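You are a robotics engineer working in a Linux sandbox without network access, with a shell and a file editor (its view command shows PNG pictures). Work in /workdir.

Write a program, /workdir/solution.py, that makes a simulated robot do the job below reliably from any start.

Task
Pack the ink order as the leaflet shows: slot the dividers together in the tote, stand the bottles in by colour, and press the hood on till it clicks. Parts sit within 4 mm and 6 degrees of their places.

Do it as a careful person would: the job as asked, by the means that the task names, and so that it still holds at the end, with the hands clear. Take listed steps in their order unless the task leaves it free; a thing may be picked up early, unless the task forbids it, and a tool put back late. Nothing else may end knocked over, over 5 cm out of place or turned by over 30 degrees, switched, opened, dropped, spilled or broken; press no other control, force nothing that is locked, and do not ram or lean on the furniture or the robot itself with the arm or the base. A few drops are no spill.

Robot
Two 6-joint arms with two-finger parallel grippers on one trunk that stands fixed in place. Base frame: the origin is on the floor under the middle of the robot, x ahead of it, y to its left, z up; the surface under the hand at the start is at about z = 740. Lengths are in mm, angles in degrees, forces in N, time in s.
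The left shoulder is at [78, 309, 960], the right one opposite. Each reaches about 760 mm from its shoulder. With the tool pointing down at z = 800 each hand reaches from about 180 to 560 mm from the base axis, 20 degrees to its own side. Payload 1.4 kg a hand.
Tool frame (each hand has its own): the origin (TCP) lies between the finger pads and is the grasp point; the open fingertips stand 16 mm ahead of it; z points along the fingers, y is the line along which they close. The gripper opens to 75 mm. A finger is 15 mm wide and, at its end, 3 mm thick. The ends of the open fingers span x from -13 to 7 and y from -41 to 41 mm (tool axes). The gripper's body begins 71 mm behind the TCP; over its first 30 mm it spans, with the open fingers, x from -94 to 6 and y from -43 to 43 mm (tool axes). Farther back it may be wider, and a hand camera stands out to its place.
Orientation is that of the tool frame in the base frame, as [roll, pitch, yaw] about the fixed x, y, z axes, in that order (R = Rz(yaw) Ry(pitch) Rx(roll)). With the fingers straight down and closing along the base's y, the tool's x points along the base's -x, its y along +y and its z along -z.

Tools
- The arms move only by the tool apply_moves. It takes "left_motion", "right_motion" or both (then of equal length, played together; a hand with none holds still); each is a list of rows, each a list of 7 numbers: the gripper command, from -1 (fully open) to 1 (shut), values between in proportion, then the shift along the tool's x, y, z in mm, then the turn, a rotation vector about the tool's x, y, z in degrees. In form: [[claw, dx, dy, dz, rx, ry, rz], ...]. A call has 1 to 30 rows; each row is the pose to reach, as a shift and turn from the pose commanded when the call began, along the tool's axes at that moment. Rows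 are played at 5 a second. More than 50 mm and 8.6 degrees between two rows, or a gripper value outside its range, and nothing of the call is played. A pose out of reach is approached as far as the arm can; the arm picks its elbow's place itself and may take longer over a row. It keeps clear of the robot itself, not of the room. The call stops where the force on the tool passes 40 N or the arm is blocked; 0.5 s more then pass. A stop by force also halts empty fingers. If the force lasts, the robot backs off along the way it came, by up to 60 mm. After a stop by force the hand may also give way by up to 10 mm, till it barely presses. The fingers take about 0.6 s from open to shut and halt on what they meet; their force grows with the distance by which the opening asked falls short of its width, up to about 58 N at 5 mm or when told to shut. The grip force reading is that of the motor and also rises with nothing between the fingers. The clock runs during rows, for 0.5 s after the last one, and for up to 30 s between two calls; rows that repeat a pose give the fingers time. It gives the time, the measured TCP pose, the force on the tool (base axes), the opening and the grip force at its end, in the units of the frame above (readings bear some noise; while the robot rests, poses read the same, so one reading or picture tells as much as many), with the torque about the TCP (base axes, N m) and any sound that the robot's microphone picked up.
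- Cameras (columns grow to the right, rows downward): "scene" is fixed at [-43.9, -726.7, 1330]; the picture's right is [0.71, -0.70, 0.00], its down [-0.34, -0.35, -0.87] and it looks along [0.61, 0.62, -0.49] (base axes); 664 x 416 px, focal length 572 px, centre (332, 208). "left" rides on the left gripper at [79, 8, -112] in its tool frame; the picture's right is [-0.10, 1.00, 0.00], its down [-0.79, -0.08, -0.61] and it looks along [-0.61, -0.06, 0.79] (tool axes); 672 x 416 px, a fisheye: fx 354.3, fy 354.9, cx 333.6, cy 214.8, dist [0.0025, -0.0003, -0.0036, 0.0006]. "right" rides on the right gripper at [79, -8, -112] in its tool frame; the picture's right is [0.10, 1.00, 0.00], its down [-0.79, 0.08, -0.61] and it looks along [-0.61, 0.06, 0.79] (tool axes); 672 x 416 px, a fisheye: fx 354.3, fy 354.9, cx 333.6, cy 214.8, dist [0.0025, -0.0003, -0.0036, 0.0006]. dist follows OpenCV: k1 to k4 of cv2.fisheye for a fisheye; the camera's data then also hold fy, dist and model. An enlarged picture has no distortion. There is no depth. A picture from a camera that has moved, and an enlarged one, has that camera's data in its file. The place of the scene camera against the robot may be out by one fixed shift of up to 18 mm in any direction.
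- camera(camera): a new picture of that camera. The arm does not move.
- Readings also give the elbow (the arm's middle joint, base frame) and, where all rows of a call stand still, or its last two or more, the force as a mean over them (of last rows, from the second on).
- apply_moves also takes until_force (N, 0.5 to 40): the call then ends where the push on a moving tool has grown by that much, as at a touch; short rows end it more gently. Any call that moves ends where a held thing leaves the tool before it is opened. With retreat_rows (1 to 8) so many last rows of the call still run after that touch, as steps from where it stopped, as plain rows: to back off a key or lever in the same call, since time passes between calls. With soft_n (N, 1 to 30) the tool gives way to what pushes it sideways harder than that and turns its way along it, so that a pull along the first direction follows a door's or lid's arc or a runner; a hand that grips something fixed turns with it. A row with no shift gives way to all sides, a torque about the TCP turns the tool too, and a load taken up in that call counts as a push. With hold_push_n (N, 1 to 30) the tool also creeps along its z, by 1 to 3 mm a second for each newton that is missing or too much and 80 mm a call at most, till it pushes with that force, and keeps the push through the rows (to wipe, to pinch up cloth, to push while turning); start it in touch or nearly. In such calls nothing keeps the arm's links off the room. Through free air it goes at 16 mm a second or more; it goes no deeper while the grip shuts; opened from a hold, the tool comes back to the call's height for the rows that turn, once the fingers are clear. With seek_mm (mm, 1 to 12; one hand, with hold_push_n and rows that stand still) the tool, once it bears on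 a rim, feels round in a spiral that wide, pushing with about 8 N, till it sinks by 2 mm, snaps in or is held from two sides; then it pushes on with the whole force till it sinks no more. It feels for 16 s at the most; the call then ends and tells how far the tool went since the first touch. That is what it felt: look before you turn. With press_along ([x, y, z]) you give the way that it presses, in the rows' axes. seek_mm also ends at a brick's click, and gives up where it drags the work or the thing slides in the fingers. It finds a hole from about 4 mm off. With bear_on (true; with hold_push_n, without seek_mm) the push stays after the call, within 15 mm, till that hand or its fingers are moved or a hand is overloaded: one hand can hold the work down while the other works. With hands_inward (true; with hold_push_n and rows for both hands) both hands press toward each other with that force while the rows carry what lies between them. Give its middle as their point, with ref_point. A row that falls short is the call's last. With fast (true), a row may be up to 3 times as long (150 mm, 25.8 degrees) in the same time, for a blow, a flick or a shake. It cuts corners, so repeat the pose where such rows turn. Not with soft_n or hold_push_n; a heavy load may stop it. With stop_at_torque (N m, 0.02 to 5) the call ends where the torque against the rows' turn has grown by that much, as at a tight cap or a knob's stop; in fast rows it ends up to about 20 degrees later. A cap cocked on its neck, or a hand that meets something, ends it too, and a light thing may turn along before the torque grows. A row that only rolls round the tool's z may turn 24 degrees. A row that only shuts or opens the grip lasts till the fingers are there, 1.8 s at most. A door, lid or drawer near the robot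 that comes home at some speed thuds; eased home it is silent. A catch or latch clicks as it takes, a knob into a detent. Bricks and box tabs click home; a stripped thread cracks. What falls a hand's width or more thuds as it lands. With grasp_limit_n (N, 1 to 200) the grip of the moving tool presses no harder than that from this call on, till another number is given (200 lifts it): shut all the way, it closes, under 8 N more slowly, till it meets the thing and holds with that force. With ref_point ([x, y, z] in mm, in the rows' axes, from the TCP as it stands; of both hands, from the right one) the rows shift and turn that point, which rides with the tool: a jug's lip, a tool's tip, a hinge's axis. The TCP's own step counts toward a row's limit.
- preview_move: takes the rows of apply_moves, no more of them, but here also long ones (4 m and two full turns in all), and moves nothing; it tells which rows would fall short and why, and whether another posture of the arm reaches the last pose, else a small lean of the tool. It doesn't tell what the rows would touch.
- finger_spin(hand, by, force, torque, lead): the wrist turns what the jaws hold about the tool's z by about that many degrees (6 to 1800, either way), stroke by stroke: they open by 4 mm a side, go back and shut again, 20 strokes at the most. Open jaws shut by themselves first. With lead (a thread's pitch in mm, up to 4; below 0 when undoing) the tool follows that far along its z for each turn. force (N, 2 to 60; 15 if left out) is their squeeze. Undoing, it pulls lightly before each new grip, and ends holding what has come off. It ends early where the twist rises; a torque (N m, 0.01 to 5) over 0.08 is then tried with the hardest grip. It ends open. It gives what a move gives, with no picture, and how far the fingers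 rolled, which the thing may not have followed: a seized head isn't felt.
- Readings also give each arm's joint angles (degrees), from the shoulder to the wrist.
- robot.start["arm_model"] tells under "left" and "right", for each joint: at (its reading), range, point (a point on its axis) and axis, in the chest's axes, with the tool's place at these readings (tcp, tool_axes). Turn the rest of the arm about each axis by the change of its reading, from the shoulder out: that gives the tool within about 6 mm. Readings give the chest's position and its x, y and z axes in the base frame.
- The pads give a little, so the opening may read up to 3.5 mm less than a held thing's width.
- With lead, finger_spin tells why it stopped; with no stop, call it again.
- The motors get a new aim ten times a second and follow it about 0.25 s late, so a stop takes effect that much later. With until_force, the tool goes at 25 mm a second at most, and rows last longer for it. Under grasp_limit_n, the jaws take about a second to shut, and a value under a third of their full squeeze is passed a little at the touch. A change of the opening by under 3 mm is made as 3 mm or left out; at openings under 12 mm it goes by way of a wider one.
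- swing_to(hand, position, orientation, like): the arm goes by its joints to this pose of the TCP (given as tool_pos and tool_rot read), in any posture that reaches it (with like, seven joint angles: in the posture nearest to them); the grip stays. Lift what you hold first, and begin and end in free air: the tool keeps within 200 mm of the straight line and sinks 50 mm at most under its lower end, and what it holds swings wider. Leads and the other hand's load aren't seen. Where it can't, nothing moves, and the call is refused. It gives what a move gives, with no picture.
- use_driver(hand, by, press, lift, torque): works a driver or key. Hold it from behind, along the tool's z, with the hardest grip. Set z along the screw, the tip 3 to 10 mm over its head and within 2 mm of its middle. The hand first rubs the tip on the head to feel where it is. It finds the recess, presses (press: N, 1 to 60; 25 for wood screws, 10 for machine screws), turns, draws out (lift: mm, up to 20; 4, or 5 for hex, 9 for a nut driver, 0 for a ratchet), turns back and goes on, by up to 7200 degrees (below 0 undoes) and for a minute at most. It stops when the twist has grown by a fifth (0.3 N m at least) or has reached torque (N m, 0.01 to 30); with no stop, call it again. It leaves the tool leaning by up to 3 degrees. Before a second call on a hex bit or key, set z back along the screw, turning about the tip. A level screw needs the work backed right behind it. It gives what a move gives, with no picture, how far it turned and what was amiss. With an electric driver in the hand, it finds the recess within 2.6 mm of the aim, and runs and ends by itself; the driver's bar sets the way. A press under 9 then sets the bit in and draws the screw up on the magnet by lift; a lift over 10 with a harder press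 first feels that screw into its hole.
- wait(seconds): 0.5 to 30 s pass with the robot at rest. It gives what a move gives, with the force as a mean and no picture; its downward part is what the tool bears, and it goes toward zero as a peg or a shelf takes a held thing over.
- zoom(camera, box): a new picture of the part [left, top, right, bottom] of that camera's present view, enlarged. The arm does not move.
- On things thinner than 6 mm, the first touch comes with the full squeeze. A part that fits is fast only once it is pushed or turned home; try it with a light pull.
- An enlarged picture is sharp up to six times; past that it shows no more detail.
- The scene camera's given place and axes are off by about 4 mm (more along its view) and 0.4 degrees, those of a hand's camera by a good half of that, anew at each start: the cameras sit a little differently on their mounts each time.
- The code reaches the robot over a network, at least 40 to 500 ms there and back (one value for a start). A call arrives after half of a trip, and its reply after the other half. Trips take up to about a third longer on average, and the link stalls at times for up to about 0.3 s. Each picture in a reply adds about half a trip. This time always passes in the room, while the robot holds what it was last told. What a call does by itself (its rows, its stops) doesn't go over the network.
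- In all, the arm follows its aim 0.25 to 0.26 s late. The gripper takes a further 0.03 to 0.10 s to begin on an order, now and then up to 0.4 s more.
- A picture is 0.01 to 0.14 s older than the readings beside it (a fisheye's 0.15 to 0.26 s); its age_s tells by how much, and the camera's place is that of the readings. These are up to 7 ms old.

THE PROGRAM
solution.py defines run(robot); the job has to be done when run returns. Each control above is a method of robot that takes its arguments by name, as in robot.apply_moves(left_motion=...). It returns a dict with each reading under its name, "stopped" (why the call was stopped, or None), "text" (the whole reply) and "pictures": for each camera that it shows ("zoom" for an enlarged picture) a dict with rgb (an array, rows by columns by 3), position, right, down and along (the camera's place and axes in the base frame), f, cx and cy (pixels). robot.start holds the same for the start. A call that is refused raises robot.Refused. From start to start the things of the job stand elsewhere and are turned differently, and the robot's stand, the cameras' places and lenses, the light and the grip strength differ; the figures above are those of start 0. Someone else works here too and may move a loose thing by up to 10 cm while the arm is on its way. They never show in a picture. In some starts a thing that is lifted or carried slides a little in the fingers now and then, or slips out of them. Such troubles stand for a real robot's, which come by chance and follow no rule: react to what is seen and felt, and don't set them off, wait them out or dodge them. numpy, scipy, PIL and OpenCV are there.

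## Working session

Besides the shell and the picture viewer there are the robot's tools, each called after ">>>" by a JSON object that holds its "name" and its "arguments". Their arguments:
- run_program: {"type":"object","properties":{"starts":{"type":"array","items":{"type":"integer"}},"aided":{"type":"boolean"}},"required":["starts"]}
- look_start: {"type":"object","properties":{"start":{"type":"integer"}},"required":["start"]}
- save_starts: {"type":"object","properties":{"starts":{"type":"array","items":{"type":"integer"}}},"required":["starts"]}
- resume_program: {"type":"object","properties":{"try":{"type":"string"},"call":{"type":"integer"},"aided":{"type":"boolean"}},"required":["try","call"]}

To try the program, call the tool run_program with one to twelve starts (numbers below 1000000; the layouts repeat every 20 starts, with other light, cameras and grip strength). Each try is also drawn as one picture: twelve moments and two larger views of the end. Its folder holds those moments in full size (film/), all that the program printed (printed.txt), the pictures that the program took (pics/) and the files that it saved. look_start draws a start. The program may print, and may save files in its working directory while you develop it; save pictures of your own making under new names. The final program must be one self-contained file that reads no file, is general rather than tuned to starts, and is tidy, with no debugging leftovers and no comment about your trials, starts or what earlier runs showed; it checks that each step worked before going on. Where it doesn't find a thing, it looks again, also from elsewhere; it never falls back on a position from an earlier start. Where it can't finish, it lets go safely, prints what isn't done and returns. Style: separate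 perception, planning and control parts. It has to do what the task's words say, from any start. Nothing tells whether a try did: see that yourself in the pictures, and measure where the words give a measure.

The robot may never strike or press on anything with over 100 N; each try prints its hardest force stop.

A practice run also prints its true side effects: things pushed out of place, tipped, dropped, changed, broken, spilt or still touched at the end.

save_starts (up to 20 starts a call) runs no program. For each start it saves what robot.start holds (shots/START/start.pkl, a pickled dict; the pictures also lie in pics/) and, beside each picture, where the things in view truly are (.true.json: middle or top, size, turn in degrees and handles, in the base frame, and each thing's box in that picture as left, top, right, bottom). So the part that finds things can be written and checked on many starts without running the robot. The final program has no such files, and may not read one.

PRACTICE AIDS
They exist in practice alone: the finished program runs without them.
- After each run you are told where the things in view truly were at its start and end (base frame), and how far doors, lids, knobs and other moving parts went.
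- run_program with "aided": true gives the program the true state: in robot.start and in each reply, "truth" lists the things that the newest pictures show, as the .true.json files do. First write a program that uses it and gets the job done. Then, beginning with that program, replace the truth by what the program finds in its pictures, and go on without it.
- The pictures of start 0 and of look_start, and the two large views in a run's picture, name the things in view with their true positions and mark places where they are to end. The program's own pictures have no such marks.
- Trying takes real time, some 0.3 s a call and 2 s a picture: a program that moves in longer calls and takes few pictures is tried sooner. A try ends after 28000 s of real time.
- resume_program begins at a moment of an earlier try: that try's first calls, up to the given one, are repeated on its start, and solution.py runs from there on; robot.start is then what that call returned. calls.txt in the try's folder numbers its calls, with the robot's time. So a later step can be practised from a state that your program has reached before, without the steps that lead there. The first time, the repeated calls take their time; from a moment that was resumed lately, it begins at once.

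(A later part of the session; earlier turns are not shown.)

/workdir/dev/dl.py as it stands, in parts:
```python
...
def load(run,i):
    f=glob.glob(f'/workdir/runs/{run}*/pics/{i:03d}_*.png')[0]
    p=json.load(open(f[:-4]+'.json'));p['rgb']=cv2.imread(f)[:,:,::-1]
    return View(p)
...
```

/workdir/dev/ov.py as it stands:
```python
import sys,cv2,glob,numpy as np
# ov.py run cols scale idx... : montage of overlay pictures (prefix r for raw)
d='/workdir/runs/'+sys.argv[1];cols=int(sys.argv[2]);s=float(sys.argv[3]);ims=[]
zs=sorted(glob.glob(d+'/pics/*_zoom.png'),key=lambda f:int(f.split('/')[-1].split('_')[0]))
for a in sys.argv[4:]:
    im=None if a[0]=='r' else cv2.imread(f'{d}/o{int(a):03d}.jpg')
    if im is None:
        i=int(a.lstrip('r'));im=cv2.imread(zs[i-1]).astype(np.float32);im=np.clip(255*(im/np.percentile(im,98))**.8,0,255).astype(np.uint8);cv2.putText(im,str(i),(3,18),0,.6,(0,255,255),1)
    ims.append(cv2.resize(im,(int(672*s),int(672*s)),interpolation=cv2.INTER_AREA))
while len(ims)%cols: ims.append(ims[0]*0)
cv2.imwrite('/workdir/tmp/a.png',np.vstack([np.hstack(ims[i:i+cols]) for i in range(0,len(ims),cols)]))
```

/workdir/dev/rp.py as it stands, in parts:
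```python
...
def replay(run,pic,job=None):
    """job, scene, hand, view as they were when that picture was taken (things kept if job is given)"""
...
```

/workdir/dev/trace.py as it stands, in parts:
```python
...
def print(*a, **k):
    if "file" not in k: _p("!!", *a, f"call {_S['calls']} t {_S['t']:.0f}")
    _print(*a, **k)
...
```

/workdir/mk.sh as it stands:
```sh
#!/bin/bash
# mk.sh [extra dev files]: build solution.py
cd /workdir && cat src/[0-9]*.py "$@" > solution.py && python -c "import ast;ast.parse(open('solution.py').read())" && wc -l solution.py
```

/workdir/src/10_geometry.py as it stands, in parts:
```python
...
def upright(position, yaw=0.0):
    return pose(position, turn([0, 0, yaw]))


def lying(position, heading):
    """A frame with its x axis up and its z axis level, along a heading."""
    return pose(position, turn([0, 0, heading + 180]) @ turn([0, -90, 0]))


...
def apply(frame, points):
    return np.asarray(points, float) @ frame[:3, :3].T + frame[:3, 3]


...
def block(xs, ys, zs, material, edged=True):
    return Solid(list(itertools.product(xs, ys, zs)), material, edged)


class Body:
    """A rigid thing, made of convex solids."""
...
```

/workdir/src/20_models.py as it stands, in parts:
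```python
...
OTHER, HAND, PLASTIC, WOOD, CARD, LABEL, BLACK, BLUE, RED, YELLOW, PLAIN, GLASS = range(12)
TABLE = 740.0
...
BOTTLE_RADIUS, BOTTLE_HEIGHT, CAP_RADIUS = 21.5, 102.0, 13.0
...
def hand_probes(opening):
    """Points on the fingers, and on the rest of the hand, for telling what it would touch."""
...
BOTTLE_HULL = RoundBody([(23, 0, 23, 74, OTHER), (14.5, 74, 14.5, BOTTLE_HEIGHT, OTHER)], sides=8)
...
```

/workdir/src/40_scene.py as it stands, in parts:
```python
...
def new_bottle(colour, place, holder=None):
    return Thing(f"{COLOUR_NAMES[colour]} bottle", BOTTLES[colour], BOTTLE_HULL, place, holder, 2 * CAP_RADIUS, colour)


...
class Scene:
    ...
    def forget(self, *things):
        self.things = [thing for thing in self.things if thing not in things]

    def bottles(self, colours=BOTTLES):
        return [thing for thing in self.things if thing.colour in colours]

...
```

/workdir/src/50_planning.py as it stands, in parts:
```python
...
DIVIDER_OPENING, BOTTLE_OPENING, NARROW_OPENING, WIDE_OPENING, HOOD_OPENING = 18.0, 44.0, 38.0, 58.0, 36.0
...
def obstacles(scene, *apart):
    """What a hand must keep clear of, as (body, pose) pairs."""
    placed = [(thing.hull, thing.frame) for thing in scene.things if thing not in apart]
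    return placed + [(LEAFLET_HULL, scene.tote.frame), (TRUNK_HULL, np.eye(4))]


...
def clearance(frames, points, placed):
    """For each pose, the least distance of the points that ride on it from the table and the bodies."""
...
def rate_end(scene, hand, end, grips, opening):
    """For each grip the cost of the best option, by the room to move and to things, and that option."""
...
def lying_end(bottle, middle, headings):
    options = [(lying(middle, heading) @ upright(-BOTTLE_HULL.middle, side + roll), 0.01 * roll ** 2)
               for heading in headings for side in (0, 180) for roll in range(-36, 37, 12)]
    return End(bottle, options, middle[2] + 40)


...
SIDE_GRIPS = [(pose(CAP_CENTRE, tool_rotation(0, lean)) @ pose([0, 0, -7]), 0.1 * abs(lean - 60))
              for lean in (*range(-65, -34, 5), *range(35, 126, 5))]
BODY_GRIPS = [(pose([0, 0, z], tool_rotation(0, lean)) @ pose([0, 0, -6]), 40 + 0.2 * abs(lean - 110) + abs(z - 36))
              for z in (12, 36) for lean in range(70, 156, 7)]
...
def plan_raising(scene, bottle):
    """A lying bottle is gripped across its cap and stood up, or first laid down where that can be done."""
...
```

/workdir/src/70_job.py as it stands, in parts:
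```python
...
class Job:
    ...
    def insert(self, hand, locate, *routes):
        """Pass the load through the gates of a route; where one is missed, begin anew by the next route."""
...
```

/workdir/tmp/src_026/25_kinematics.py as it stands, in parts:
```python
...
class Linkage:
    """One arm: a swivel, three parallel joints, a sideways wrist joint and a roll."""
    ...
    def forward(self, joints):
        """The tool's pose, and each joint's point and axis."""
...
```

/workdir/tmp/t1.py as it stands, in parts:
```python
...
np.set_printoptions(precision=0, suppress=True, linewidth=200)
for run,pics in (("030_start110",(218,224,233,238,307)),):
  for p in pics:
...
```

>>> {"name": "run_program", "arguments": {"starts": [110,101,103,105]}}

```text
start 110: the program ran to its end; ended at 100 s after 452 calls; force stops 0; side effects: none; picture: runs/031_start110/film.png
truly, at the start (base frame, mm): short divider middle [520.0, 162.0, 782.0], turned 9.0 degrees; short divider middle [514.0, 200.0, 782.0], turned 9.0 degrees; short divider middle [509.0, 237.0, 782.0], turned 9.0 degrees; long divider middle [503.0, 275.0, 782.0], turned 9.0 degrees; long divider middle [497.0, 312.0, 782.0], turned 9.0 degrees; red ink bottle middle [521.0, -267.0, 791.0], turned -89.0 degrees; blue ink bottle middle [370.0, -162.0, 791.0], turned -79.0 degrees; blue ink bottle middle [363.0, -354.0, 791.0], turned -28.0 degrees; red ink bottle middle [642.0, -196.0, 791.0], turned -13.0 degrees; black ink bottle middle [344.0, -240.0, 791.0], turned -33.0 degrees; black ink bottle middle [518.0, -333.0, 791.0], turned 11.0 degrees; black ink bottle middle [439.0, -325.0, 791.0], turned 73.0 degrees; black ink bottle middle [681.0, -283.0, 791.0], turned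 72.0 degrees; red ink bottle middle [493.0, -454.0, 791.0], turned 108.0 degrees; blue ink bottle middle [646.0, -435.0, 791.0], turned 138.0 degrees; blue ink bottle middle [546.0, -182.0, 791.0], turned 139.0 degrees
truly, at the end (base frame, mm): short divider middle [520.0, 162.0, 782.0], turned 9.0 degrees; short divider middle [514.0, 200.0, 782.0], turned 9.0 degrees; short divider middle [509.0, 237.0, 782.0], turned 9.0 degrees; long divider middle [503.0, 275.0, 782.0], turned 9.0 degrees; long divider middle [497.0, 312.0, 782.0], turned 9.0 degrees; red ink bottle middle [521.0, -267.0, 791.0], turned -89.0 degrees; blue ink bottle middle [370.0, -162.0, 791.0], turned -79.0 degrees; blue ink bottle middle [363.0, -354.0, 791.0], turned -28.0 degrees; red ink bottle middle [642.0, -196.0, 791.0], turned -13.0 degrees; black ink bottle middle [344.0, -240.0, 791.0], turned -33.0 degrees; black ink bottle middle [518.0, -333.0, 791.0], turned 11.0 degrees; black ink bottle middle [439.0, -325.0, 791.0], turned 73.0 degrees; black ink bottle middle [681.0, -283.0, 791.0], turned 72.0 degrees; red ink bottle middle [493.0, -454.0, 791.0], turned 108.0 degrees; blue ink bottle middle [646.0, -435.0, 791.0], turned 138.0 degrees; blue ink bottle middle [546.0, -182.0, 791.0], turned 139.0 degrees
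every row is in reach
right hand would fall short: row 22, 23, 24 (row 22: the arm would meet the robot's body; short by 4.0 mm and 0.0 degrees; no clear posture reaches the last pose from here; it does with the tool turned by [1.0, 15.0, -3.0] degrees about the base axes)
every row is in reach
every row is in reach
every row is in reach
every row is in reach
left hand would fall short: row 19, 20, 21, 22, 23, 24 (row 19: the arm would meet the robot's body; short by 6.0 mm and 2.0 degrees; no clear posture reaches the last pose from here; it does with the tool turned by [-9.0, 0.0, -12.0] degrees about the base axes)
every row is in reach
calls 3 t 7.9 cpu 5

start 101: the program ran to its end; ended at 49 s after 452 calls; force stops 0; side effects: none; picture: runs/031_start101/film.png
truly, at the start (base frame, mm): short divider middle [526.0, 156.0, 782.0], turned 7.0 degrees; short divider middle [522.0, 194.0, 782.0], turned 7.0 degrees; short divider middle [517.0, 232.0, 782.0], turned 7.0 degrees; long divider middle [512.0, 269.0, 782.0], turned 7.0 degrees; long divider middle [507.0, 307.0, 782.0], turned 7.0 degrees; red ink bottle middle [511.0, -264.0, 791.0], turned -87.0 degrees; blue ink bottle middle [328.0, -131.0, 791.0], turned -31.0 degrees; blue ink bottle middle [435.0, -421.0, 791.0], turned -42.0 degrees; red ink bottle middle [613.0, -183.0, 791.0], turned -4.0 degrees; black ink bottle middle [421.0, -195.0, 791.0], turned -31.0 degrees; black ink bottle middle [515.0, -343.0, 791.0], turned 25.0 degrees; black ink bottle middle [380.0, -303.0, 791.0], turned 77.0 degrees; black ink bottle middle [594.0, -266.0, 791.0], turned 82.0 degrees; red ink bottle middle [512.0, -438.0, 791.0], turned 112.0 degrees; blue ink bottle middle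 [666.0, -398.0, 791.0], turned 96.0 degrees; blue ink bottle middle [521.0, -197.0, 791.0], turned 145.0 degrees
truly, at the end (base frame, mm): short divider middle [526.0, 156.0, 782.0], turned 7.0 degrees; short divider middle [522.0, 194.0, 782.0], turned 7.0 degrees; short divider middle [517.0, 232.0, 782.0], turned 7.0 degrees; long divider middle [512.0, 269.0, 782.0], turned 7.0 degrees; long divider middle [507.0, 307.0, 782.0], turned 7.0 degrees; red ink bottle middle [511.0, -264.0, 791.0], turned -87.0 degrees; blue ink bottle middle [328.0, -131.0, 791.0], turned -31.0 degrees; blue ink bottle middle [435.0, -421.0, 791.0], turned -42.0 degrees; red ink bottle middle [613.0, -183.0, 791.0], turned -4.0 degrees; black ink bottle middle [421.0, -195.0, 791.0], turned -31.0 degrees; black ink bottle middle [515.0, -343.0, 791.0], turned 25.0 degrees; black ink bottle middle [380.0, -303.0, 791.0], turned 77.0 degrees; black ink bottle middle [594.0, -266.0, 791.0], turned 82.0 degrees; red ink bottle middle [512.0, -438.0, 791.0], turned 112.0 degrees; blue ink bottle middle [666.0, -398.0, 791.0], turned 96.0 degrees; blue ink bottle middle [521.0, -197.0, 791.0], turned 145.0 degrees
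left hand would fall short: row 21, 22, 23, 24 (row 21: the arm would meet the robot's body; short by 4.0 mm and 2.0 degrees; no clear posture reaches the last pose from here; it does with the tool turned by [-5.0, 14.0, -4.0] degrees about the base axes)
left hand would fall short: row 19, 20, 21, 22, 23, 24 (row 19: the arm would meet the robot's body; short by 4.0 mm and 2.0 degrees; no clear posture reaches the last pose from here; it does with the tool turned by [-12.0, 6.0, -8.0] degrees about the base axes)
every row is in reach
every row is in reach
every row is in reach
every row is in reach
every row is in reach
every row is in reach
calls 3 t 6.2 cpu 5

start 103: the program ran to its end; ended at 78 s after 452 calls; force stops 0; side effects: none; picture: runs/031_start103/film.png
truly, at the start (base frame, mm): short divider middle [522.0, 120.0, 782.0], turned 3.0 degrees; short divider middle [520.0, 158.0, 782.0], turned 3.0 degrees; short divider middle [518.0, 196.0, 782.0], turned 3.0 degrees; long divider middle [516.0, 234.0, 782.0], turned 3.0 degrees; long divider middle [514.0, 272.0, 782.0], turned 3.0 degrees; red ink bottle middle [504.0, -312.0, 791.0], turned -94.0 degrees; blue ink bottle middle [357.0, -145.0, 791.0], turned -39.0 degrees; blue ink bottle middle [326.0, -376.0, 791.0], turned -45.0 degrees; red ink bottle middle [669.0, -205.0, 791.0], turned 10.0 degrees; black ink bottle middle [376.0, -230.0, 791.0], turned -23.0 degrees; black ink bottle middle [515.0, -393.0, 791.0], turned 18.0 degrees; black ink bottle middle [436.0, -310.0, 791.0], turned 62.0 degrees; black ink bottle middle [652.0, -305.0, 791.0], turned 90.0 degrees; red ink bottle middle [421.0, -420.0, 791.0], turned 76.0 degrees; blue ink bottle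 middle [562.0, -489.0, 791.0], turned 84.0 degrees; blue ink bottle middle [528.0, -242.0, 791.0], turned 128.0 degrees
truly, at the end (base frame, mm): short divider middle [522.0, 120.0, 782.0], turned 3.0 degrees; short divider middle [520.0, 158.0, 782.0], turned 3.0 degrees; short divider middle [518.0, 196.0, 782.0], turned 3.0 degrees; long divider middle [516.0, 234.0, 782.0], turned 3.0 degrees; long divider middle [514.0, 272.0, 782.0], turned 3.0 degrees; red ink bottle middle [504.0, -312.0, 791.0], turned -94.0 degrees; blue ink bottle middle [357.0, -145.0, 791.0], turned -39.0 degrees; blue ink bottle middle [326.0, -376.0, 791.0], turned -45.0 degrees; red ink bottle middle [669.0, -205.0, 791.0], turned 10.0 degrees; black ink bottle middle [376.0, -230.0, 791.0], turned -23.0 degrees; black ink bottle middle [515.0, -393.0, 791.0], turned 18.0 degrees; black ink bottle middle [436.0, -310.0, 791.0], turned 62.0 degrees; black ink bottle middle [652.0, -305.0, 791.0], turned 90.0 degrees; red ink bottle middle [421.0, -420.0, 791.0], turned 76.0 degrees; blue ink bottle middle [562.0, -489.0, 791.0], turned 84.0 degrees; blue ink bottle middle [528.0, -242.0, 791.0], turned 128.0 degrees
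every row is in reach
every row is in reach
right hand would fall short: row 18, 19, 20, 21, 22, 23, 24 (row 18: the arm would meet the robot's body; short by 6.0 mm and 1.0 degrees; no clear posture reaches the last pose from here; it does with the tool turned by [-11.0, 7.0, -8.0] degrees about the base axes)
every row is in reach
left hand would fall short: row 16, 17, 18, 19, 20, 21, 22, 23, 24 (row 16: the arm would meet the robot's body; short by 4.0 mm and 1.0 degrees; no clear posture reaches the last pose from here; it does with the tool turned by [0.0, 20.0, -23.0] degrees about the base axes)
every row is in reach
every row is in reach
left hand would fall short: row 21, 22, 23, 24 (row 21: the arm would meet the robot's body; short by 16.0 mm and 2.0 degrees; no clear posture reaches the last pose from here; it does with the tool turned by [-13.0, 21.0, -17.0] degrees about the base axes)
calls 3 t 6.3 cpu 5

start 105: the program ran to its end; ended at 74 s after 452 calls; force stops 0; side effects: none; picture: runs/031_start105/film.png
truly, at the start (base frame, mm): short divider middle [538.0, 155.0, 782.0], turned -7.0 degrees; short divider middle [543.0, 193.0, 782.0], turned -7.0 degrees; short divider middle [548.0, 231.0, 782.0], turned -7.0 degrees; long divider middle [552.0, 269.0, 782.0], turned -7.0 degrees; long divider middle [557.0, 306.0, 782.0], turned -7.0 degrees; red ink bottle middle [508.0, -263.0, 791.0], turned -95.0 degrees; blue ink bottle middle [378.0, -137.0, 791.0], turned -62.0 degrees; blue ink bottle middle [356.0, -277.0, 791.0], turned -55.0 degrees; red ink bottle middle [607.0, -180.0, 791.0], turned -1.0 degrees; black ink bottle middle [439.0, -248.0, 791.0], turned -13.0 degrees; black ink bottle middle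 [515.0, -338.0, 791.0], turned 25.0 degrees; black ink bottle middle [435.0, -328.0, 791.0], turned 45.0 degrees; black ink bottle middle [579.0, -262.0, 791.0], turned 78.0 degrees; red ink bottle middle [466.0, -416.0, 791.0], turned 92.0 degrees; blue ink bottle middle [559.0, -452.0, 791.0], turned 129.0 degrees; blue ink bottle middle [536.0, -191.0, 791.0], turned 145.0 degrees
truly, at the end (base frame, mm): short divider middle [538.0, 155.0, 782.0], turned -7.0 degrees; short divider middle [543.0, 193.0, 782.0], turned -7.0 degrees; short divider middle [548.0, 231.0, 782.0], turned -7.0 degrees; long divider middle [552.0, 269.0, 782.0], turned -7.0 degrees; long divider middle [557.0, 306.0, 782.0], turned -7.0 degrees; red ink bottle middle [508.0, -263.0, 791.0], turned -95.0 degrees; blue ink bottle middle [378.0, -137.0, 791.0], turned -62.0 degrees; blue ink bottle middle [356.0, -277.0, 791.0], turned -55.0 degrees; red ink bottle middle [607.0, -180.0, 791.0], turned -1.0 degrees; black ink bottle middle [439.0, -248.0, 791.0], turned -13.0 degrees; black ink bottle middle [515.0, -338.0, 791.0], turned 25.0 degrees; black ink bottle middle [435.0, -328.0, 791.0], turned 45.0 degrees; black ink bottle middle [579.0, -262.0, 791.0], turned 78.0 degrees; red ink bottle middle [466.0, -416.0, 791.0], turned 92.0 degrees; blue ink bottle middle [559.0, -452.0, 791.0], turned 129.0 degrees; blue ink bottle middle [536.0, -191.0, 791.0], turned 145.0 degrees
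every row is in reach
every row is in reach
every row is in reach
every row is in reach
every row is in reach
right hand would fall short: row 19, 20, 21, 22, 23, 24 (row 19: the arm would meet the robot's body; short by 3.0 mm and 1.0 degrees; no clear posture reaches the last pose from here)
every row is in reach
every row is in reach
calls 3 t 6.3 cpu 5
```

```bash
cd /workdir; export OMP_NUM_THREADS=1; ./mk.sh dev/trace.py; cat > tmp/t2.py <<'E'
import sys,re; sys.path.insert(0,'dev')
from rp import *
import rp, collections
np.set_printoptions(precision=0, suppress=True, linewidth=200)
free=[];blk=[];why=collections.Counter()
f,r=hand_probes(37)
for s in (110,101,103,105):
    run=f'031_start{s}'; snaps,start,pics=pickle.load(open(f'runs/{run}/snap.pkl','rb'))
    L={k:Linkage(start,k) for k in('left','right')}
    print(start['chest position'],L['left'].points[0],L['right'].points[0])
    for side,path,text in pickle.load(open(f'runs/{run}/body.pkl','rb')):
        m=re.search(r"\(row (\d+): ([^;]*);(?: short by ([\d.]+))?",text); n=len(path)
        why[m.group(2) if m else text[:30]]+=1
        if m:
            n=int(m.group(1))-1
            if 'body' in m.group(2): blk.append((side,path[n],*L[side].forward(path[n])[:2],float(m.group(3) or 0)))
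        for q in path[max(n-4,0):n:1]: free.append((side,q,*L[side].forward(q)[:2],0))
print(why)
pickle.dump((free,blk),open('tmp/body.pkl','wb'))
F=np.vstack([apply(T,r) for _,_,T,_,_ in free])
ys=np.arange(-480,481,40); zs=np.arange(760,1161,30)
print('    ',' '.join(f'{y+20:4d}' for y in ys[:-1]))
for z in zs[:-1][::-1]:
    print(f'{z+15:4d}',' '.join((lambda s:f'{s.min():4.0f}' if len(s) else '    ')(F[(F[:,1]>=y)&(F[:,1]<y+40)&(F[:,2]>=z)&(F[:,2]<z+30),0]) for y in ys[:-1]))
E
python tmp/t2.py
```

```text
2464 solution.py
[0.1, -0.1, 960.0] [ 60. 300. 919.] [  60. -300.  919.]
[-0.2, 0.2, 960.0] [ 60. 300. 919.] [  60. -300.  919.]
[-0.1, -0.1, 960.1] [ 60. 300. 919.] [  60. -300.  919.]
[0.1, 0.0, 960.1] [ 60. 300. 919.] [  60. -300.  919.]
Counter({'every row is in reach': 1397, "the arm would meet the robot's body": 391, 'the arm would meet the other arm': 6, 'joint 6 at its end (1 is at the shoulder)': 4, 'joint 4 at its end (1 is at the shoulder)': 2})
     -460 -420 -380 -340 -300 -260 -220 -180 -140 -100  -60  -20   20   60  100  140  180  220  260  300  340  380  420  460
1135  169  113  116  103  146  137  115   80   51   66   61  104  102  109   84   89  107   98  124  134   81   93   95  100
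1105   99  104   90  106  124  111  107   64   32   63   43  113   82   87   79   46   50   79   70  114  128  134  151   39
1075   79  102   94   83  103   74   91   77   75   17   65   78   43   61   44   22   26   40   59  116  102  119  113   16
1045   97   87   70   65   86   49   53   55   -7   -4   -4   61   69   85   75   14    4   17   40  103  114  104   33   -5
1015   82   68   65   63   77  109   67   94   -7   73   -5   41   53   93  100   57   51   89   88  100   98  111   20   44
 985   63   79   46   47   91  130   84  118  -10  -11   -8   46   58   67   82   71   74   83   88  111   82   95   13    7
 955   70   83   53   54  116  106  108   77   47   49   80   76   63   72   91   78   55   62   90  114   90   91   73   61
 925   77   83   95   97  120  104   73   60   55   57   70   76   77   86   88   91   70   66   81  110   80   73   60   50
 895   76   90   88   94   96   95   80   69   71   73   68   68   64   52   50   57   63   70   91  100   70   71   65   67
 865   86   88   87   98  100   98   97   76   86   82   83   83   73   54   57   63   55   85  116  106   86   86   69   59
 835   85  104  142  137  159  155  144  152  143  146  145  149  139  129  142  153  149  151  134  154  163  155   80   77
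 805   98  102  142  161  163  154  153  146  153  149  147  149  157  148  153  158  145  161  150  161  164  161   79   54
 775  122  126  172  170  168  171  159  148  158  176  163  159  166  168  162  167  157  165  164  171  181  187   97   85
```

```bash
cd /workdir; export OMP_NUM_THREADS=1; cat > tmp/t3.py <<'E'
import sys,re; sys.path.insert(0,'dev')
from rp import *
np.set_printoptions(precision=0, suppress=True, linewidth=200)
free,blk=pickle.load(open('tmp/body.pkl','rb'))
f,r=hand_probes(37); P=np.vstack([f,r])
def gap(T,X,Y,Z): return Body([block((-200,X),(-Y,Y),(0,Z),OTHER)]).clearance(apply(T,P)).min()
FT=[x for x in free[::2]]
for X,Y,Z in ((150,400,845),(160,400,850),(165,405,855),(170,410,865),(175,410,875)):
    B=Body([block((-200,X),(-Y,Y),(0,Z),OTHER)])
    gf=np.array([B.clearance(apply(x[2],P)).min() for x in FT]); gb=np.array([B.clearance(apply(x[2],P)).min() for x in blk])
    print(X,Y,Z,'free rejected',(gf<5).mean().round(3),'blocked caught',(gb<5).mean().round(3), np.percentile(gb,[25,50,75,90,95]))
B=Body([block((-200,160),(-400,400),(0,850),OTHER)])
rest=[x for x in blk if B.clearance(apply(x[2],P)).min()>=5]
for side,q,T,pts,sh in sorted(rest,key=lambda x:abs(x[1][0]))[::max(1,len(rest)//45)]:
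    R=apply(T,P); g=B.clearance(R); i=g.argmin()
    print(side[0],q,'tcp',T[:3,3],'elb',pts[2],'pitch',pts[3],'gap',round(g[i]),R[i],P[i],sh)
q0=np.array([x[1][0]*(1 if x[0]=='left' else 1) for x in free]); print(np.percentile(q0,[0,1,50,99,100]))
E
python tmp/t3.py
```

```text
150 400 845 free rejected 0.007 blocked caught 0.463 [ 0.  6. 17. 25. 33.]
160 400 850 free rejected 0.038 blocked caught 0.662 [-8. -1.  9. 17. 24.]
165 405 855 free rejected 0.078 blocked caught 0.78 [-13.  -6.   4.  12.  19.]
170 410 865 free rejected 0.15 blocked caught 0.887 [-20. -14.  -3.   6.  13.]
175 410 875 free rejected 0.215 blocked caught 0.928 [-27. -21.  -9.   1.  10.]
l [ -2. -15. 139.  50. 111.   6.] tcp [224. 362. 892.] elb [  14.  298. 1216.] pitch [ 249.  307. 1126.] gap 54 [214. 383. 900.] [ 6. 23.  0.] 5.0
r [  4.   5. 168.  -9.  71.  53.] tcp [ 221. -202.  768.] elb [ 105. -297. 1223.] pitch [ 192. -291.  987.] gap 5 [ 165. -255.  835.] [  7. -43. -92.] 6.0
l [ -6. -32. 142.  48.  67.   6.] tcp [240. 250. 930.] elb [ -61.  288. 1183.] pitch [ 189.  313. 1156.] gap 74 [234. 270. 919.] [ 6. 23.  0.] 10.0
r [   9.    1.  156.   25.   91. -101.] tcp [ 243. -317.  783.] elb [  85. -296. 1224.] pitch [ 235. -272. 1023.] gap 12 [ 172. -241.  842.] [-95.  43. -58.] 8.0
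r [-11.  -2. 164.   5. 112.  89.] tcp [ 248. -356.  770.] elb [  70. -302. 1224.] pitch [ 200. -326. 1010.] gap 17 [ 177. -412.  849.] [-95. -43. -58.] 4.0
l [-13.  19. 144.  26.  69. -25.] tcp [227. 293. 768.] elb [ 162.  323. 1210.] pitch [290. 351. 995.] gap 9 [136. 371. 859.] [ 102.   20. -109.] 4.0
l [-16. -24. 143.  41.  99.   4.] tcp [243. 374. 897.] elb [ -26.  276. 1200.] pitch [ 209.  341. 1136.] gap 65 [222. 395. 915.] [  6.  29. -18.] 5.0
l [-17.  -0. 168. -12.  71. -62.] tcp [273. 344. 769.] elb [  78.  305. 1224.] pitch [186. 337. 999.] gap 7 [161. 407. 835.] [  73.  -20. -123.] 5.0
l [-18. -27. 167.  16.  96.  54.] tcp [242. 339. 818.] elb [ -37.  269. 1194.] pitch [ 159.  332. 1048.] gap 20 [180. 333. 855.] [  7.  43. -58.] 3.0
l [  20.  -39.  151.   59.   83. -101.] tcp [208. 271. 888.] elb [ -76.  349. 1166.] pitch [ 158.  264. 1129.] gap 26 [186. 272. 870.] [ -9. -21.  16.] 4.0
r [-24.   6. 161.   6.  66.  12.] tcp [ 221. -287.  771.] elb [ 104. -320. 1223.] pitch [ 206. -365.  996.] gap 8 [  98. -281.  858.] [ 102.  -20. -109.] 7.0
l [-25. -27. 155.  29.  80. -14.] tcp [237. 361. 857.] elb [ -32.  257. 1194.] pitch [ 178.  355. 1094.] gap 47 [207. 397. 892.] [  6.  37. -44.] 11.0
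l [ 27. -38. 148.  44. 114.  34.] tcp [239. 260. 913.] elb [ -68.  365. 1167.] pitch [ 155.  251. 1141.] gap 67 [226. 276. 917.] [ 6. 18. -8.] 3.0
l [ 28. -25. 156.  23.  96.  11.] tcp [239. 215. 848.] elb [ -21.  342. 1200.] pitch [ 178.  238. 1084.] gap 45 [205. 186. 885.] [  6. -37. -44.] 8.0
r [-30.  -2. 156.  14.  96.  85.] tcp [ 263. -387.  791.] elb [  70. -306. 1224.] pitch [ 210. -386. 1030.] gap 29 [ 188. -405.  879.] [-60. -43. -92.] 3.0
l [ 30.  16. 151.  -7.  82.  66.] tcp [265. 107. 767.] elb [ 139.  254. 1214.] pitch [240. 196. 991.] gap 9 [146.  97. 859.] [ 102.   20. -109.] 4.0
r [-33.  11. 152.  34.  50.  59.] tcp [ 236. -254.  838.] elb [ 120. -339. 1219.] pitch [ 226. -409. 1001.] gap 11 [ 171. -377.  839.] [-95. -43. -92.] 4.0
l [ 34.   9. 144.  46. 115. -91.] tcp [252. 303. 834.] elb [ 112.  264. 1221.] pitch [ 246.  172. 1028.] gap 11 [159. 234. 861.] [-95. -43. -58.] 4.0
r [-35. -37. 148.  32.  70.  -0.] tcp [ 269. -377.  929.] elb [ -54. -221. 1171.] pitch [ 151. -364. 1139.] gap 83 [ 243. -399.  931.] [  6. -29. -18.] 5.0
r [ 37.  11. 154.  -6.  65. -77.] tcp [ 259. -109.  769.] elb [ 116. -257. 1219.] pitch [ 214. -183.  999.] gap 14 [174. -87. 850.] [-95.  43. -58.] 5.0
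l [-38.  21. 140.  37.  78.  75.] tcp [242. 347. 780.] elb [ 152.  372. 1206.] pitch [259. 456. 994.] gap 21 [181. 412. 810.] [-75.  37. -44.] 10.0
l [-40. -21. 160.  24.  50. -65.] tcp [245. 358. 837.] elb [   4.  252. 1207.] pitch [ 160.  385. 1060.] gap 11 [115. 411. 858.] [  88.  -20. -109.] 4.0
r [-41.  11. 149.  15. 112. 104.] tcp [ 228. -477.  769.] elb [ 111. -345. 1220.] pitch [ 218. -438. 1011.] gap 35 [ 194. -435.  823.] [-25. -43. -58.] 5.0
r [-42. -11. 154.  38.  61.  67.] tcp [ 245. -312.  859.] elb [  38. -280. 1219.] pitch [ 183. -411. 1060.] gap 10 [ 164. -399.  860.] [-95. -43. -58.] 7.0
r [-43. -44. 158.  24.  78.  19.] tcp [ 248. -409.  906.] elb [ -60. -189. 1150.] pitch [ 123. -358. 1107.] gap 55 [ 215. -417.  905.] [  6. -29. -18.] 7.0
l [-43.   0. 152.  26.  53. -18.] tcp [232. 339. 818.] elb [  76.  315. 1224.] pitch [ 196.  428. 1034.] gap 16 [174. 408. 866.] [  7.  43. -92.] 5.0
r [-44.  28. 161. -12.  27.  91.] tcp [ 301. -298.  832.] elb [ 164. -399. 1193.] pitch [ 180. -415.  942.] gap 10 [ 145. -410.  856.] [ -63.  -33. -180.] 6.0
r [ 47.   9. 154.   7. 103. -51.] tcp [ 247. -201.  773.] elb [ 102. -255. 1221.] pitch [ 189. -161. 1004.] gap 11 [ 171. -110.  844.] [-95.  43. -92.] 4.0
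l [ 48.  15. 129.  42.  91.   3.] tcp [203. 140. 819.] elb [ 119.  234. 1215.] pitch [ 248.   90. 1054.] gap 15 [175. 115. 863.] [  6. -37. -44.] 3.0
l [-50.  18. 150. -23.  75.   3.] tcp [295. 505. 767.] elb [ 126.  377. 1211.] pitch [196. 460. 984.] gap 7 [167. 404. 818.] [ 102.    0. -137.] 3.0
r [-51.   9. 155.   3.  85. 104.] tcp [ 263. -460.  776.] elb [  98. -347. 1221.] pitch [ 178. -446. 1003.] gap 37 [ 173. -437.  848.] [-60. -43. -92.] 6.0
r [ 52.  15. 136.  20.  87. -72.] tcp [259. -98. 788.] elb [ 114. -231. 1215.] pitch [ 219.  -96. 1030.] gap 7 [167. -53. 850.] [-95.  43. -58.] 11.0
r [  53.    4.  140.   23.   71. -102.] tcp [229. -54. 826.] elb [  83. -270. 1224.] pitch [ 200. -115. 1062.] gap 9 [169. -75. 858.] [-55.  33. -30.] 3.0
l [ 53.  20. 130.  38. 104. -66.] tcp [265. 158. 806.] elb [ 125.  212. 1209.] pitch [ 230.   72. 1028.] gap 14 [174.  86. 837.] [-95. -43. -58.] 5.0
r [ 54.  27. 134.   1.  78.  91.] tcp [200.  28. 769.] elb [ 141. -188. 1196.] pitch [221. -76. 985.] gap 9 [169. -36. 842.] [  7. -43. -92.] 5.0
l [ 56.  26. 120.  33.  85. -69.] tcp [258.  57. 787.] elb [ 136.  189. 1198.] pitch [ 242.   33. 1030.] gap 12 [172.   7. 853.] [-95. -43. -58.] 6.0
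r [ 56.  19. 138.   7.  96. -64.] tcp [273. -81. 774.] elb [ 119. -211. 1209.] pitch [ 203.  -87. 1006.] gap 10 [170. -33. 853.] [-95.  43. -92.] 4.0
r [ 57.  30. 133.  24. 114. -81.] tcp [ 286. -153.  768.] elb [ 143. -174. 1190.] pitch [214. -66. 973.] gap 6 [ 166. -101.  814.] [-95.  43. -92.] 3.0
l [-58.  16. 145.  20.  68.  54.] tcp [247. 416. 788.] elb [ 110.  377. 1214.] pitch [ 183.  493. 1002.] gap 22 [182. 413. 866.] [  7.  43. -92.] 3.0
l [-58.  30. 128.  30.  59.  -8.] tcp [246. 448. 769.] elb [ 142.  430. 1188.] pitch [219. 553. 981.] gap 20 [142. 410. 870.] [ 102.    0. -109.] 3.0
l [-59.   7. 154. -13.  45. -22.] tcp [286. 469. 815.] elb [  87.  345. 1222.] pitch [ 158.  461. 1010.] gap 14 [146. 414. 815.] [ 102.  -20. -109.] 4.0
l [ 61.  16. 141.   2.  97. -43.] tcp [247.  63. 780.] elb [ 104.  219. 1214.] pitch [ 177.   87. 1011.] gap 7 [167.  -4. 837.] [-95. -43. -58.] 14.0
l [ 62.  38. 104.  30.  81.   1.] tcp [213. -39. 768.] elb [ 147.  138. 1167.] pitch [ 241.  -35. 1010.] gap 12 [172.  71. 861.] [ 102.    0. -109.] 7.0
r [-62.  25. 127.  52.  73.  45.] tcp [ 216. -421.  820.] elb [ 123. -417. 1199.] pitch [ 203. -565. 1011.] gap 24 [ 184. -421.  852.] [  6. -33. -30.] 6.0
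r [ 62.  37. 111.  67. 115. -29.] tcp [ 236. -164.  841.] elb [ 145. -142. 1171.] pitch [230.  17. 994.] gap 11 [171. -40. 844.] [-95.  43. -92.] 5.0
r [ 62.  27. 115.  57. 112. -47.] tcp [ 251. -134.  844.] elb [ 125. -175. 1195.] pitch [ 216.   -1. 1037.] gap 7 [167. -49. 848.] [-95.  43. -58.] 10.0
r [ 63.  38.  97.  49.  91. -48.] tcp [251.  -8. 796.] elb [ 145. -137. 1167.] pitch [ 243.   53. 1033.] gap 18 [178.  70. 850.] [-95.  43. -58.] 3.0
r [ 63.  29. 125.  -5.  84. -58.] tcp [267.  63. 776.] elb [ 128. -167. 1190.] pitch [201. -23. 996.] gap 9 [169.  86. 842.] [-95.  43. -58.] 12.0
r [ 64.  21. 143. -21.  92. -20.] tcp [235.   4. 770.] elb [ 111. -197. 1206.] pitch [167. -85. 987.] gap 6 [166. -42. 830.] [  7.  43. -92.] 9.0
r [ 64.  24. 133.  -8.  92. -38.] tcp [251.  22. 776.] elb [ 116. -185. 1201.] pitch [ 182.  -48. 1000.] gap 12 [172.  75. 849.] [-95.  43. -58.] 13.0
l [ 65.  51.  83.  24.  62. -86.] tcp [ 251. -192.  767.] elb [ 157.   95. 1125.] pitch [ 250. -100.  994.] gap 8 [ 168. -156.  845.] [-95. -43. -58.] 7.0
l [-65.  30. 140.  34.  38.  55.] tcp [271. 389. 835.] elb [ 124.  436. 1190.] pitch [167. 529. 960.] gap 22 [175. 422. 862.] [-25.  43. -92.] 3.0
r [ 65.  26. 117.  54. 118. -46.] tcp [ 258. -127.  851.] elb [ 117. -176. 1197.] pitch [ 199.    1. 1037.] gap 9 [169. -48. 844.] [-95.  43. -58.] 10.0
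r [ 66.  17. 129.   7.  96. -60.] tcp [263.  15. 822.] elb [ 100. -210. 1212.] pitch [ 177.  -41. 1042.] gap 18 [159.  50. 868.] [-95.  43. -58.] 14.0
r [ 66.  33. 106.  58. 118. -52.] tcp [274. -86. 846.] elb [ 127. -150. 1181.] pitch [ 210.   37. 1034.] gap 18 [178. -16. 843.] [-95.  43. -58.] 5.0
l [-66.  13. 171. -37.  55. -71.] tcp [212. 491. 765.] elb [  92.  372. 1218.] pitch [109. 410. 969.] gap 23 [183. 415. 850.] [-60. -43. -92.] 3.0
r [-66.  29. 145.  11.  56.  80.] tcp [ 262. -440.  768.] elb [ 119. -435. 1191.] pitch [ 154. -514.  954.] gap 34 [ 194. -431.  802.] [-25. -43. -58.] 4.0
l [ 67.  42. 105.  65. 118. -21.] tcp [235. 126. 823.] elb [ 138.  118. 1155.] pitch [210. -49. 980.] gap 10 [170.   3. 822.] [-95. -43. -92.] 6.0
r [ 68.  41. 114. -44.  73.  -7.] tcp [224. 229. 835.] elb [ 132. -121. 1159.] pitch [190.  25. 961.] gap 16 [176. 143. 861.] [  7.  43. -92.] 7.0
l [ 69.  16. 136.  -9. 103. -38.] tcp [255. -24. 821.] elb [  94.  212. 1213.] pitch [ 154.   56. 1025.] gap 15 [175. -47. 865.] [-60. -43. -58.] 8.0
r [ 69.  40. 102.   9.  91. -41.] tcp [257. 132. 776.] elb [ 127. -121. 1161.] pitch [ 197.   63. 1003.] gap 11 [171. 176. 847.] [-95.  43. -58.] 12.0
l [ 72.  50.  88.  41. 112. -38.] tcp [268. -54. 770.] elb [ 129.   90. 1131.] pitch [ 194. -109.  990.] gap 9 [ 169. -136.  823.] [-95. -43. -92.] 4.0
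r [ 72.  49.  92.   4.  98. -39.] tcp [270. 186. 770.] elb [ 127.  -92. 1134.] pitch [188. 100. 982.] gap 11 [168. 213. 861.] [-95.  43. -92.] 6.0
r [ 73.  56.  70.  80. 122. -43.] tcp [272.  11. 853.] elb [ 128.  -72. 1110.] pitch [ 195.  153. 1018.] gap 9 [161.  94. 859.] [-95.  43. -92.] 8.0
l [ 76.  67.  41.  84. 120. -62.] tcp [ 285. -111.  853.] elb [ 125.   45. 1062.] pitch [ 187. -199. 1042.] gap 12 [ 172. -146.  849.] [-95. -43. -58.] 7.0
r [ 79.  56.  63.  49. 125.  18.] tcp [236. 158. 820.] elb [ 106.  -66. 1109.] pitch [ 153.  172. 1042.] gap 10 [170. 173. 843.] [  7.  43. -58.] 12.0
[-85. -66.  38.  76.  89.]
```

```bash
cd /workdir; export OMP_NUM_THREADS=1; cat dev/dl.py; cat > tmp/t4.py <<'E'
import sys,re; sys.path.insert(0,'dev')
from rp import *
import dl
G=plan_raising.__globals__
job,sc,hand,view = replay('030_start110',218)
sc.forget(*[b for b in sc.bottles() if b.holder is None])
for name,H in (('old',G['TRUNK_HULL']),('new',Body([block((-200,165),(-415,415),(0,858),OTHER),block((-200,60),(-450,450),(0,1200),OTHER)]))):
  G['TRUNK_HULL']=H; print(name)
  for x in (255,285,315,345):
    line=[]
    for y in (-480,-400,-320,-240,-160,-80,0):
        s=''
        for hd in range(0,360,45):
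            b=new_bottle(BLUE,lying([x,y,TABLE+BOTTLE_RADIUS],hd)@upright(-BOTTLE_HULL.middle))
            end=lying_end(b,b.middle,[hd])
            c=[min(rate_end(sc,h,end,g,o)[0].min() for h in job.hands) for g,o in ((SIDE_GRIPS,NARROW_OPENING),(BODY_GRIPS,WIDE_OPENING))]
            s+='S' if c[0]<60 else 'B' if c[1]<60 else 's' if c[0]<1e9 else 'b' if c[1]<1e9 else '.'
        line.append(s)
    print(x,*line)
E
python tmp/t4.py
```

```text
import glob,json,pickle,sys,time
for _f in sorted(glob.glob('/workdir/src/[0-9]*.py')):
    exec(compile(open(_f).read(),_f,'exec'),globals())
np.set_printoptions(precision=2,suppress=True,linewidth=170)
def load(run,i):
    f=glob.glob(f'/workdir/runs/{run}*/pics/{i:03d}_*.png')[0]
    p=json.load(open(f[:-4]+'.json'));p['rgb']=cv2.imread(f)[:,:,::-1]
    return View(p)
def draw(view,placed,idx=(0,),s=1,gain=None):
    im=view.rgb[:,:,::-1]
    im=np.clip(255*(im/np.percentile(im,98))**0.8,0,255).astype(np.uint8)
    im=cv2.resize(im,None,fx=s,fy=s,interpolation=cv2.INTER_CUBIC)
    for i in idx:
        e=EdgeSet(view,placed,i,1.5,3.0); sup=e.support(e.moved(placed[i][1]))
        for p,q in zip(e.pixels,sup):
            cv2.circle(im,tuple(int(round(x)) for x in ((p+.5)*s-.5)*8),int(8*(1 if s==1 else 1.3)),(0,255,0) if q>.25 else (0,0,255),-1,cv2.LINE_AA,3)
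    return im
def tile(ims,cols,out='/workdir/tmp/a.png',scale=1):
    H=max(i.shape[0] for i in ims);W=max(i.shape[1] for i in ims)
    ims=[np.pad(i,((0,H-i.shape[0]),(0,W-i.shape[1]),(0,0))) for i in ims]
    while len(ims)%cols: ims.append(ims[0]*0)
    im=np.vstack([np.hstack(ims[i:i+cols]) for i in range(0,len(ims),cols)])
    if scale!=1: im=cv2.resize(im,None,fx=scale,fy=scale,interpolation=cv2.INTER_AREA)
    cv2.imwrite(out,im)
def mount(side):
    s=1 if side=='left' else -1
    return pose([79,8*s,-112],nearest_rotation([[-.1*s,1,0],[-.79,-.08*s,-.61],[-.61,-.06*s,.79]]))
def label(im,t):
    cv2.putText(im,t,(3,18),0,.55,(0,255,255),1,cv2.LINE_AA);return im
def calibrate(make,P,fixed,groups,iters=6,verbose=True):
    """groups: list of [views, frame, others]; refines P and frames"""
    keys=[k for k in P if k not in fixed]
    for it in range(iters):
        B=make(**P);Bs=[make(**{**P,k:P[k]+.001}) for k in keys]
        n=len(keys)+6*len(groups);H=np.eye(n)*1e-2;g=np.zeros(n)
        for gi,(vs,T,oth) in enumerate(groups):
            eye=inverse(T)[:3,3];O=B.outline(eye,2.0001)[0]
            if isinstance(B,RoundBody):
                from scipy.spatial import cKDTree
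                dO=[]
                for b in Bs:
                    o=b.outline(eye,2.0001)[0];d=o[cKDTree(o).query(O)[1]]-O;d[np.linalg.norm(d,axis=1)>.01]=0;dO.append(d*1000)
            else:
                corners=lambda b:np.vstack([s.corners for s in b.solids]);C=corners(B);E=[];o=0
                for s in B.solids:
                    for e in s.edges: E.append([o+np.argmin(np.abs(s.corners-p).sum(1)) for p in e])
                    o+=len(s.corners)
                E=np.array(E);A=C[E[:,0]];D=C[E[:,1]]-A;dC=[(corners(b)-C)*1000 for b in Bs]
            for v in vs:
                e=EdgeSet(v,[(B,T),*oth],0,3.5 if it<iters/2 else 1.2,2.0001)
                if len(e.points)<10: continue
                gaps,w=e.pull(T,1.5 if it<iters/3 else .6 if it<iters*2/3 else .25);now=e.moved(T);p0=e.points.copy()
                if isinstance(B,RoundBody):
                    j=cKDTree(O).query(p0)[1];dP=[d[j] for d in dO]
                else:
                    lam=np.clip(((p0[:,None]-A)*D).sum(2)/(D*D).sum(1),0,1);d=np.linalg.norm(A+lam[...,None]*D-p0[:,None],axis=2);j=d.argmin(1);l=lam[np.arange(len(j)),j][:,None]
                    dP=[(1-l)*d[E[j,0]]+l*d[E[j,1]] for d in dC]
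                J=np.zeros((n,len(gaps)))
                for ki in range(len(keys)):
                    e.points=p0+.01*dP[ki];J[ki]=(e.moved(T)-now)/.01
                e.points=p0
                J[len(keys)+6*gi:len(keys)+6*gi+6]=np.array([e.moved(nudge(T,.01*x))-now for x in np.eye(6)])/.01
                H+=(J*w)@J.T;g+=J@(w*gaps)
        x=np.linalg.solve(H+np.diag([.5]*len(keys)+[0]*6*len(groups)),g)
        for k,d in zip(keys,x): P[k]+=d
        for i,G in enumerate(groups): G[1]=nudge(G[1],x[len(keys)+6*i:len(keys)+6*i+6])
        if verbose and it>=iters-2: print({k:round(float(v),2) for k,v in P.items()})
    return P
def multi(view,body,T,spread,oth=(),n=12,reach=10,seed=0):
    rng=np.random.default_rng(seed)
    fs=[fit_body(view,body,T,spread,oth,reach,start=nudge(T,rng.normal(size=6)*np.array(spread)*(.7 if i else 0))) for i in range(n)]
    return max(fs,key=lambda f:f.support*min(1,f.points/max(g.points for g in fs)*1.3))
def survey(s):
    """views and replies of the survey: list of (side, view, reply, commanded)"""
    d=glob.glob(f'/workdir/runs/00[78]_start{s}')[0]
    fs=sorted(glob.glob(d+'/pics/*_zoom.png'));log=pickle.load(open(d+'/log.pkl','rb'));out=[];last={}
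    for side,G,r in log:
        if side+'_tool_pos' in r: last[side]=r
        else:
            f=fs.pop(0);p=json.load(open(f[:-4]+'.json'));p['rgb']=cv2.imread(f)[:,:,::-1]
            out.append((side,View(p),last[side],G))
    return out
def start_of(s): return pickle.load(open(f'/workdir/shots/{s}/start.pkl','rb'))
def bgr(v): return np.ascontiguousarray(v.rgb[:,:,::-1]).astype(np.uint8)
def rp(r,side): return pose(r[side+'_tool_pos'],Rotation.from_euler('xyz',r[side+'_tool_rot'],degrees=True).as_matrix())
def plot(series,w=900,h=170,marks=True):
    """series: list of panels; a panel is (title,[(x,y),...])"""
    ims=[];cols=[(0,0,220),(0,150,0),(220,0,0),(0,150,200),(180,0,180),(90,90,90)]
    for title,cs in series:
        im=np.full((h,w,3),255,np.uint8);X=np.concatenate([np.asarray(c[0],float) for c in cs]);Y=np.concatenate([np.asarray(c[1],float) for c in cs])
        f=lambda x,y:np.c_[45+(np.asarray(x)-X.min())/(np.ptp(X)+1e-9)*(w-55),h-14-(np.asarray(y)-Y.min())/(np.ptp(Y)+1e-9)*(h-28)].astype(np.int32)
        for y in np.linspace(Y.min(),Y.max(),5):
            p=f([X.min(),X.max()],[y,y]);cv2.line(im,tuple(p[0]),tuple(p[1]),(225,225,225));cv2.putText(im,'%.2f'%y,(0,p[0,1]+4),0,.38,(0,0,0))
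        for c,col in zip(cs,cols*9):
            p=f(*c[:2])
            if len(c)<3: cv2.polylines(im,[p],False,col,1,cv2.LINE_AA)
            if marks:
                for q in p: cv2.circle(im,tuple(q),2,col,-1)
        cv2.putText(im,f'{title}  x {X.min():.1f}..{X.max():.1f}',(50,11),0,.42,(0,0,0));ims.append(im)
    return np.vstack(ims)
old
255 SSSSSSSS SSSSsSSS SSSSsSSS SSSSSSSS SSSSSSSS SSSSSSSS SSSSsSSS
285 SSSSSSSS SSSSsSSS SSSSsSSS SSSSSSSS SSSSSSSS SSSSSSSS SSSSSSSS
315 SSSSSSSS SSSSsSSS SSSSsSSS SSSSSSSS SSSSSSSS SSSSSSSS SSSSsSSS
345 SSSSSSSS SSSSSSSS SSSSSSSS SSSSSSSS SSSSSSSS SSSSSSSS SSSSSSSS
new
255 SSS.SSSS SSS..SSS SSSs.sSS SSSBbBSS SSSSBBSS SSSSbSSS SSSSbSSS
285 SSS.SSSS SSS.sSSS SSSssSSS SSSSbSSS SSSSBSSS SSSSbSSS SSSSbSSS
315 SSSSSSSS SSSSsSSS SSSSsSSS SSSSsSSS SSSSsSSS SSSSsSSS SSSSsSSS
345 SSSSSSSS SSSSsSSS SSSSsSSS SSSSSSSS SSSSSSSS SSSSsSSS SSSSsSSS
```

```bash
cd /workdir; n=$(grep -n '^!!' runs/030_start106/log.txt | head -1 | cut -d: -f1); sed -n "$((n-14)),$((n+62))p" runs/030_start106/log.txt | cut -c1-170 | grep -v '^    play\|^   step'
```

```text
    look left pic33 f301
      fit rack s0.45 n1020 d[0.3 -0.9 -0.1 0.2 0.3 -0.2] 2.1s
  steer True left[-0.5 -0.0 -0.0 0.3 -0.8 0.2]
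    look left pic34 f301
      fit rack s0.46 n1022 d[0.1 -0.0 -0.0 -0.0 -0.0 -0.0] 1.8s
    look left pic35 f301
      fit rack s0.40 n835 d[-0.5 -1.5 0.2 0.2 0.1 -0.4] 1.7s
    look left pic36 f301
      fit rack s0.39 n861 d[-0.0 -0.2 0.4 -0.0 -0.1 -0.0] 1.4s
!! Setback with divider 3: the short divider is not where it was. call 75 t 155
    look left pic37 f301
      fit rack s0.67 n1110 d[8.5 12.5 -2.1 0.5 0.4 2.0] 0.3s
 plan short divider left g-3 lean55 cost74 from[536 204] to[537 -109 782] tilt0
== take_divider short divider call 80 t 176
    look left pic38 f301
      fit rack s0.48 n1021 d[-0.0 -1.7 2.2 0.2 -0.0 0.2] 2.1s
    look left pic39 f301
      fit rack s0.44 n999 d[-0.0 0.0 -0.7 -0.0 0.1 0.1] 2.1s
  steer True left[0.9 -0.1 -0.4 -0.5 -1.0 0.0]
    look left pic40 f301
      fit rack s0.45 n999 d[-0.0 -0.1 0.1 -0.0 -0.1 0.0] 2.0s
    look left pic41 f301
      fit rack s0.39 n857 d[-0.3 0.1 -0.2 0.2 0.1 -0.1] 1.7s
!! Setback with divider 3: the short divider is not where it was. call 87 t 193
    look left pic42 f301
      fit rack s0.68 n1114 d[8.3 12.7 -2.1 0.4 0.4 2.0] 0.3s
 plan short divider left g-3 lean55 cost74 from[536 204] to[537 -109 782] tilt0
== take_divider short divider call 92 t 215
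    look left pic43 f301
      fit rack s0.48 n1022 d[-0.3 -1.8 2.3 0.4 0.0 0.1] 1.9s
    look left pic44 f301
      fit rack s0.45 n1022 d[-0.0 -0.9 -0.8 -0.2 0.1 0.2] 2.0s
  steer True left[0.6 -0.0 -0.0 0.2 -0.8 -0.0]
    look left pic45 f301
      fit rack s0.45 n1025 d[0.0 0.2 0.1 -0.0 0.0 -0.0] 1.9s
    look left pic46 f301
      fit rack s0.39 n877 d[-0.0 0.8 -0.2 0.2 0.2 -0.1] 1.6s
!! Setback with divider 3: the short divider is not where it was. call 99 t 232
    look left pic47 f301
      fit rack s0.68 n1115 d[8.3 12.5 -2.2 0.5 0.4 2.0] 0.4s
 plan short divider left g-3 lean55 cost74 from[536 204] to[537 -109 782] tilt0
== take_divider short divider call 104 t 254
    look left pic48 f301
      fit rack s0.47 n1024 d[-0.1 -1.7 2.2 0.1 -0.1 0.3] 2.0s
    look left pic49 f301
      fit rack s0.44 n993 d[-0.1 0.0 -0.9 -0.0 0.2 0.1] 2.0s
  steer True left[-0.2 -0.8 -0.5 -0.5 -0.7 0.1]
```

```bash
cd /workdir; export OMP_NUM_THREADS=1; python dev/ov.py 030_start106 2 1 33 36 37 41; python - <<'E'
import glob,re,numpy as np
for run in ('028','030'):
  for d in sorted(glob.glob(f'/workdir/runs/{run}_start*')):
    on=False;v=[]
    for l in open(d+'/log.txt'):
        if l.startswith('== '): on=l.startswith('== take_divider') and 'call' in l
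        m=re.match(r'\s+fit rack s([\d.]+)',l)
        if on and m: v.append(float(m.group(1)))
    print(d[-12:],np.sort(v)[:6],np.median(v))
E
```

```text
/028_start80 [0.54 0.55 0.56 0.57 0.6  0.6 ] 0.63
/028_start81 [0.47 0.47 0.48 0.48 0.48 0.5 ] 0.565
/028_start82 [0.59 0.61 0.61 0.63 0.65 0.65] 0.68
/028_start83 [0.54 0.56 0.56 0.57 0.57 0.58] 0.64
/028_start84 [0.53 0.53 0.55 0.55 0.55 0.56] 0.6
/028_start85 [0.61 0.61 0.63 0.64 0.64 0.65] 0.67
/028_start86 [0.41 0.47 0.47 0.51 0.53 0.57] 0.63
/028_start87 [0.54 0.57 0.58 0.58 0.59 0.6 ] 0.625
/028_start88 [0.54 0.55 0.56 0.56 0.56 0.58] 0.6
/028_start89 [0.52 0.52 0.53 0.55 0.56 0.57] 0.59
/028_start95 [0.6  0.61 0.62 0.62 0.62 0.62] 0.64
/028_start99 [0.49 0.5  0.54 0.54 0.54 0.54] 0.57
030_start101 [0.55 0.58 0.59 0.62 0.64 0.65] 0.67
030_start103 [0.53 0.53 0.53 0.54 0.55 0.59] 0.615
030_start105 [0.65 0.66 0.67 0.67 0.68 0.69] 0.7
030_start106 [0.39 0.39 0.39 0.4  0.4  0.4 ] 0.51
030_start108 [0.6  0.61 0.63 0.64 0.64 0.64] 0.67
030_start110 [0.54 0.56 0.56 0.57 0.6  0.6 ] 0.64
030_start111 [0.5  0.5  0.54 0.55 0.55 0.56] 0.63
030_start112 [0.52 0.53 0.56 0.57 0.57 0.58] 0.65
030_start113 [0.54 0.55 0.56 0.56 0.58 0.58] 0.63
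030_start114 [0.51 0.56 0.61 0.62 0.62 0.62] 0.68
030_start117 [0.62 0.62 0.62 0.63 0.63 0.63] 0.66
030_start119 [0.47 0.48 0.49 0.51 0.52 0.52] 0.585
```

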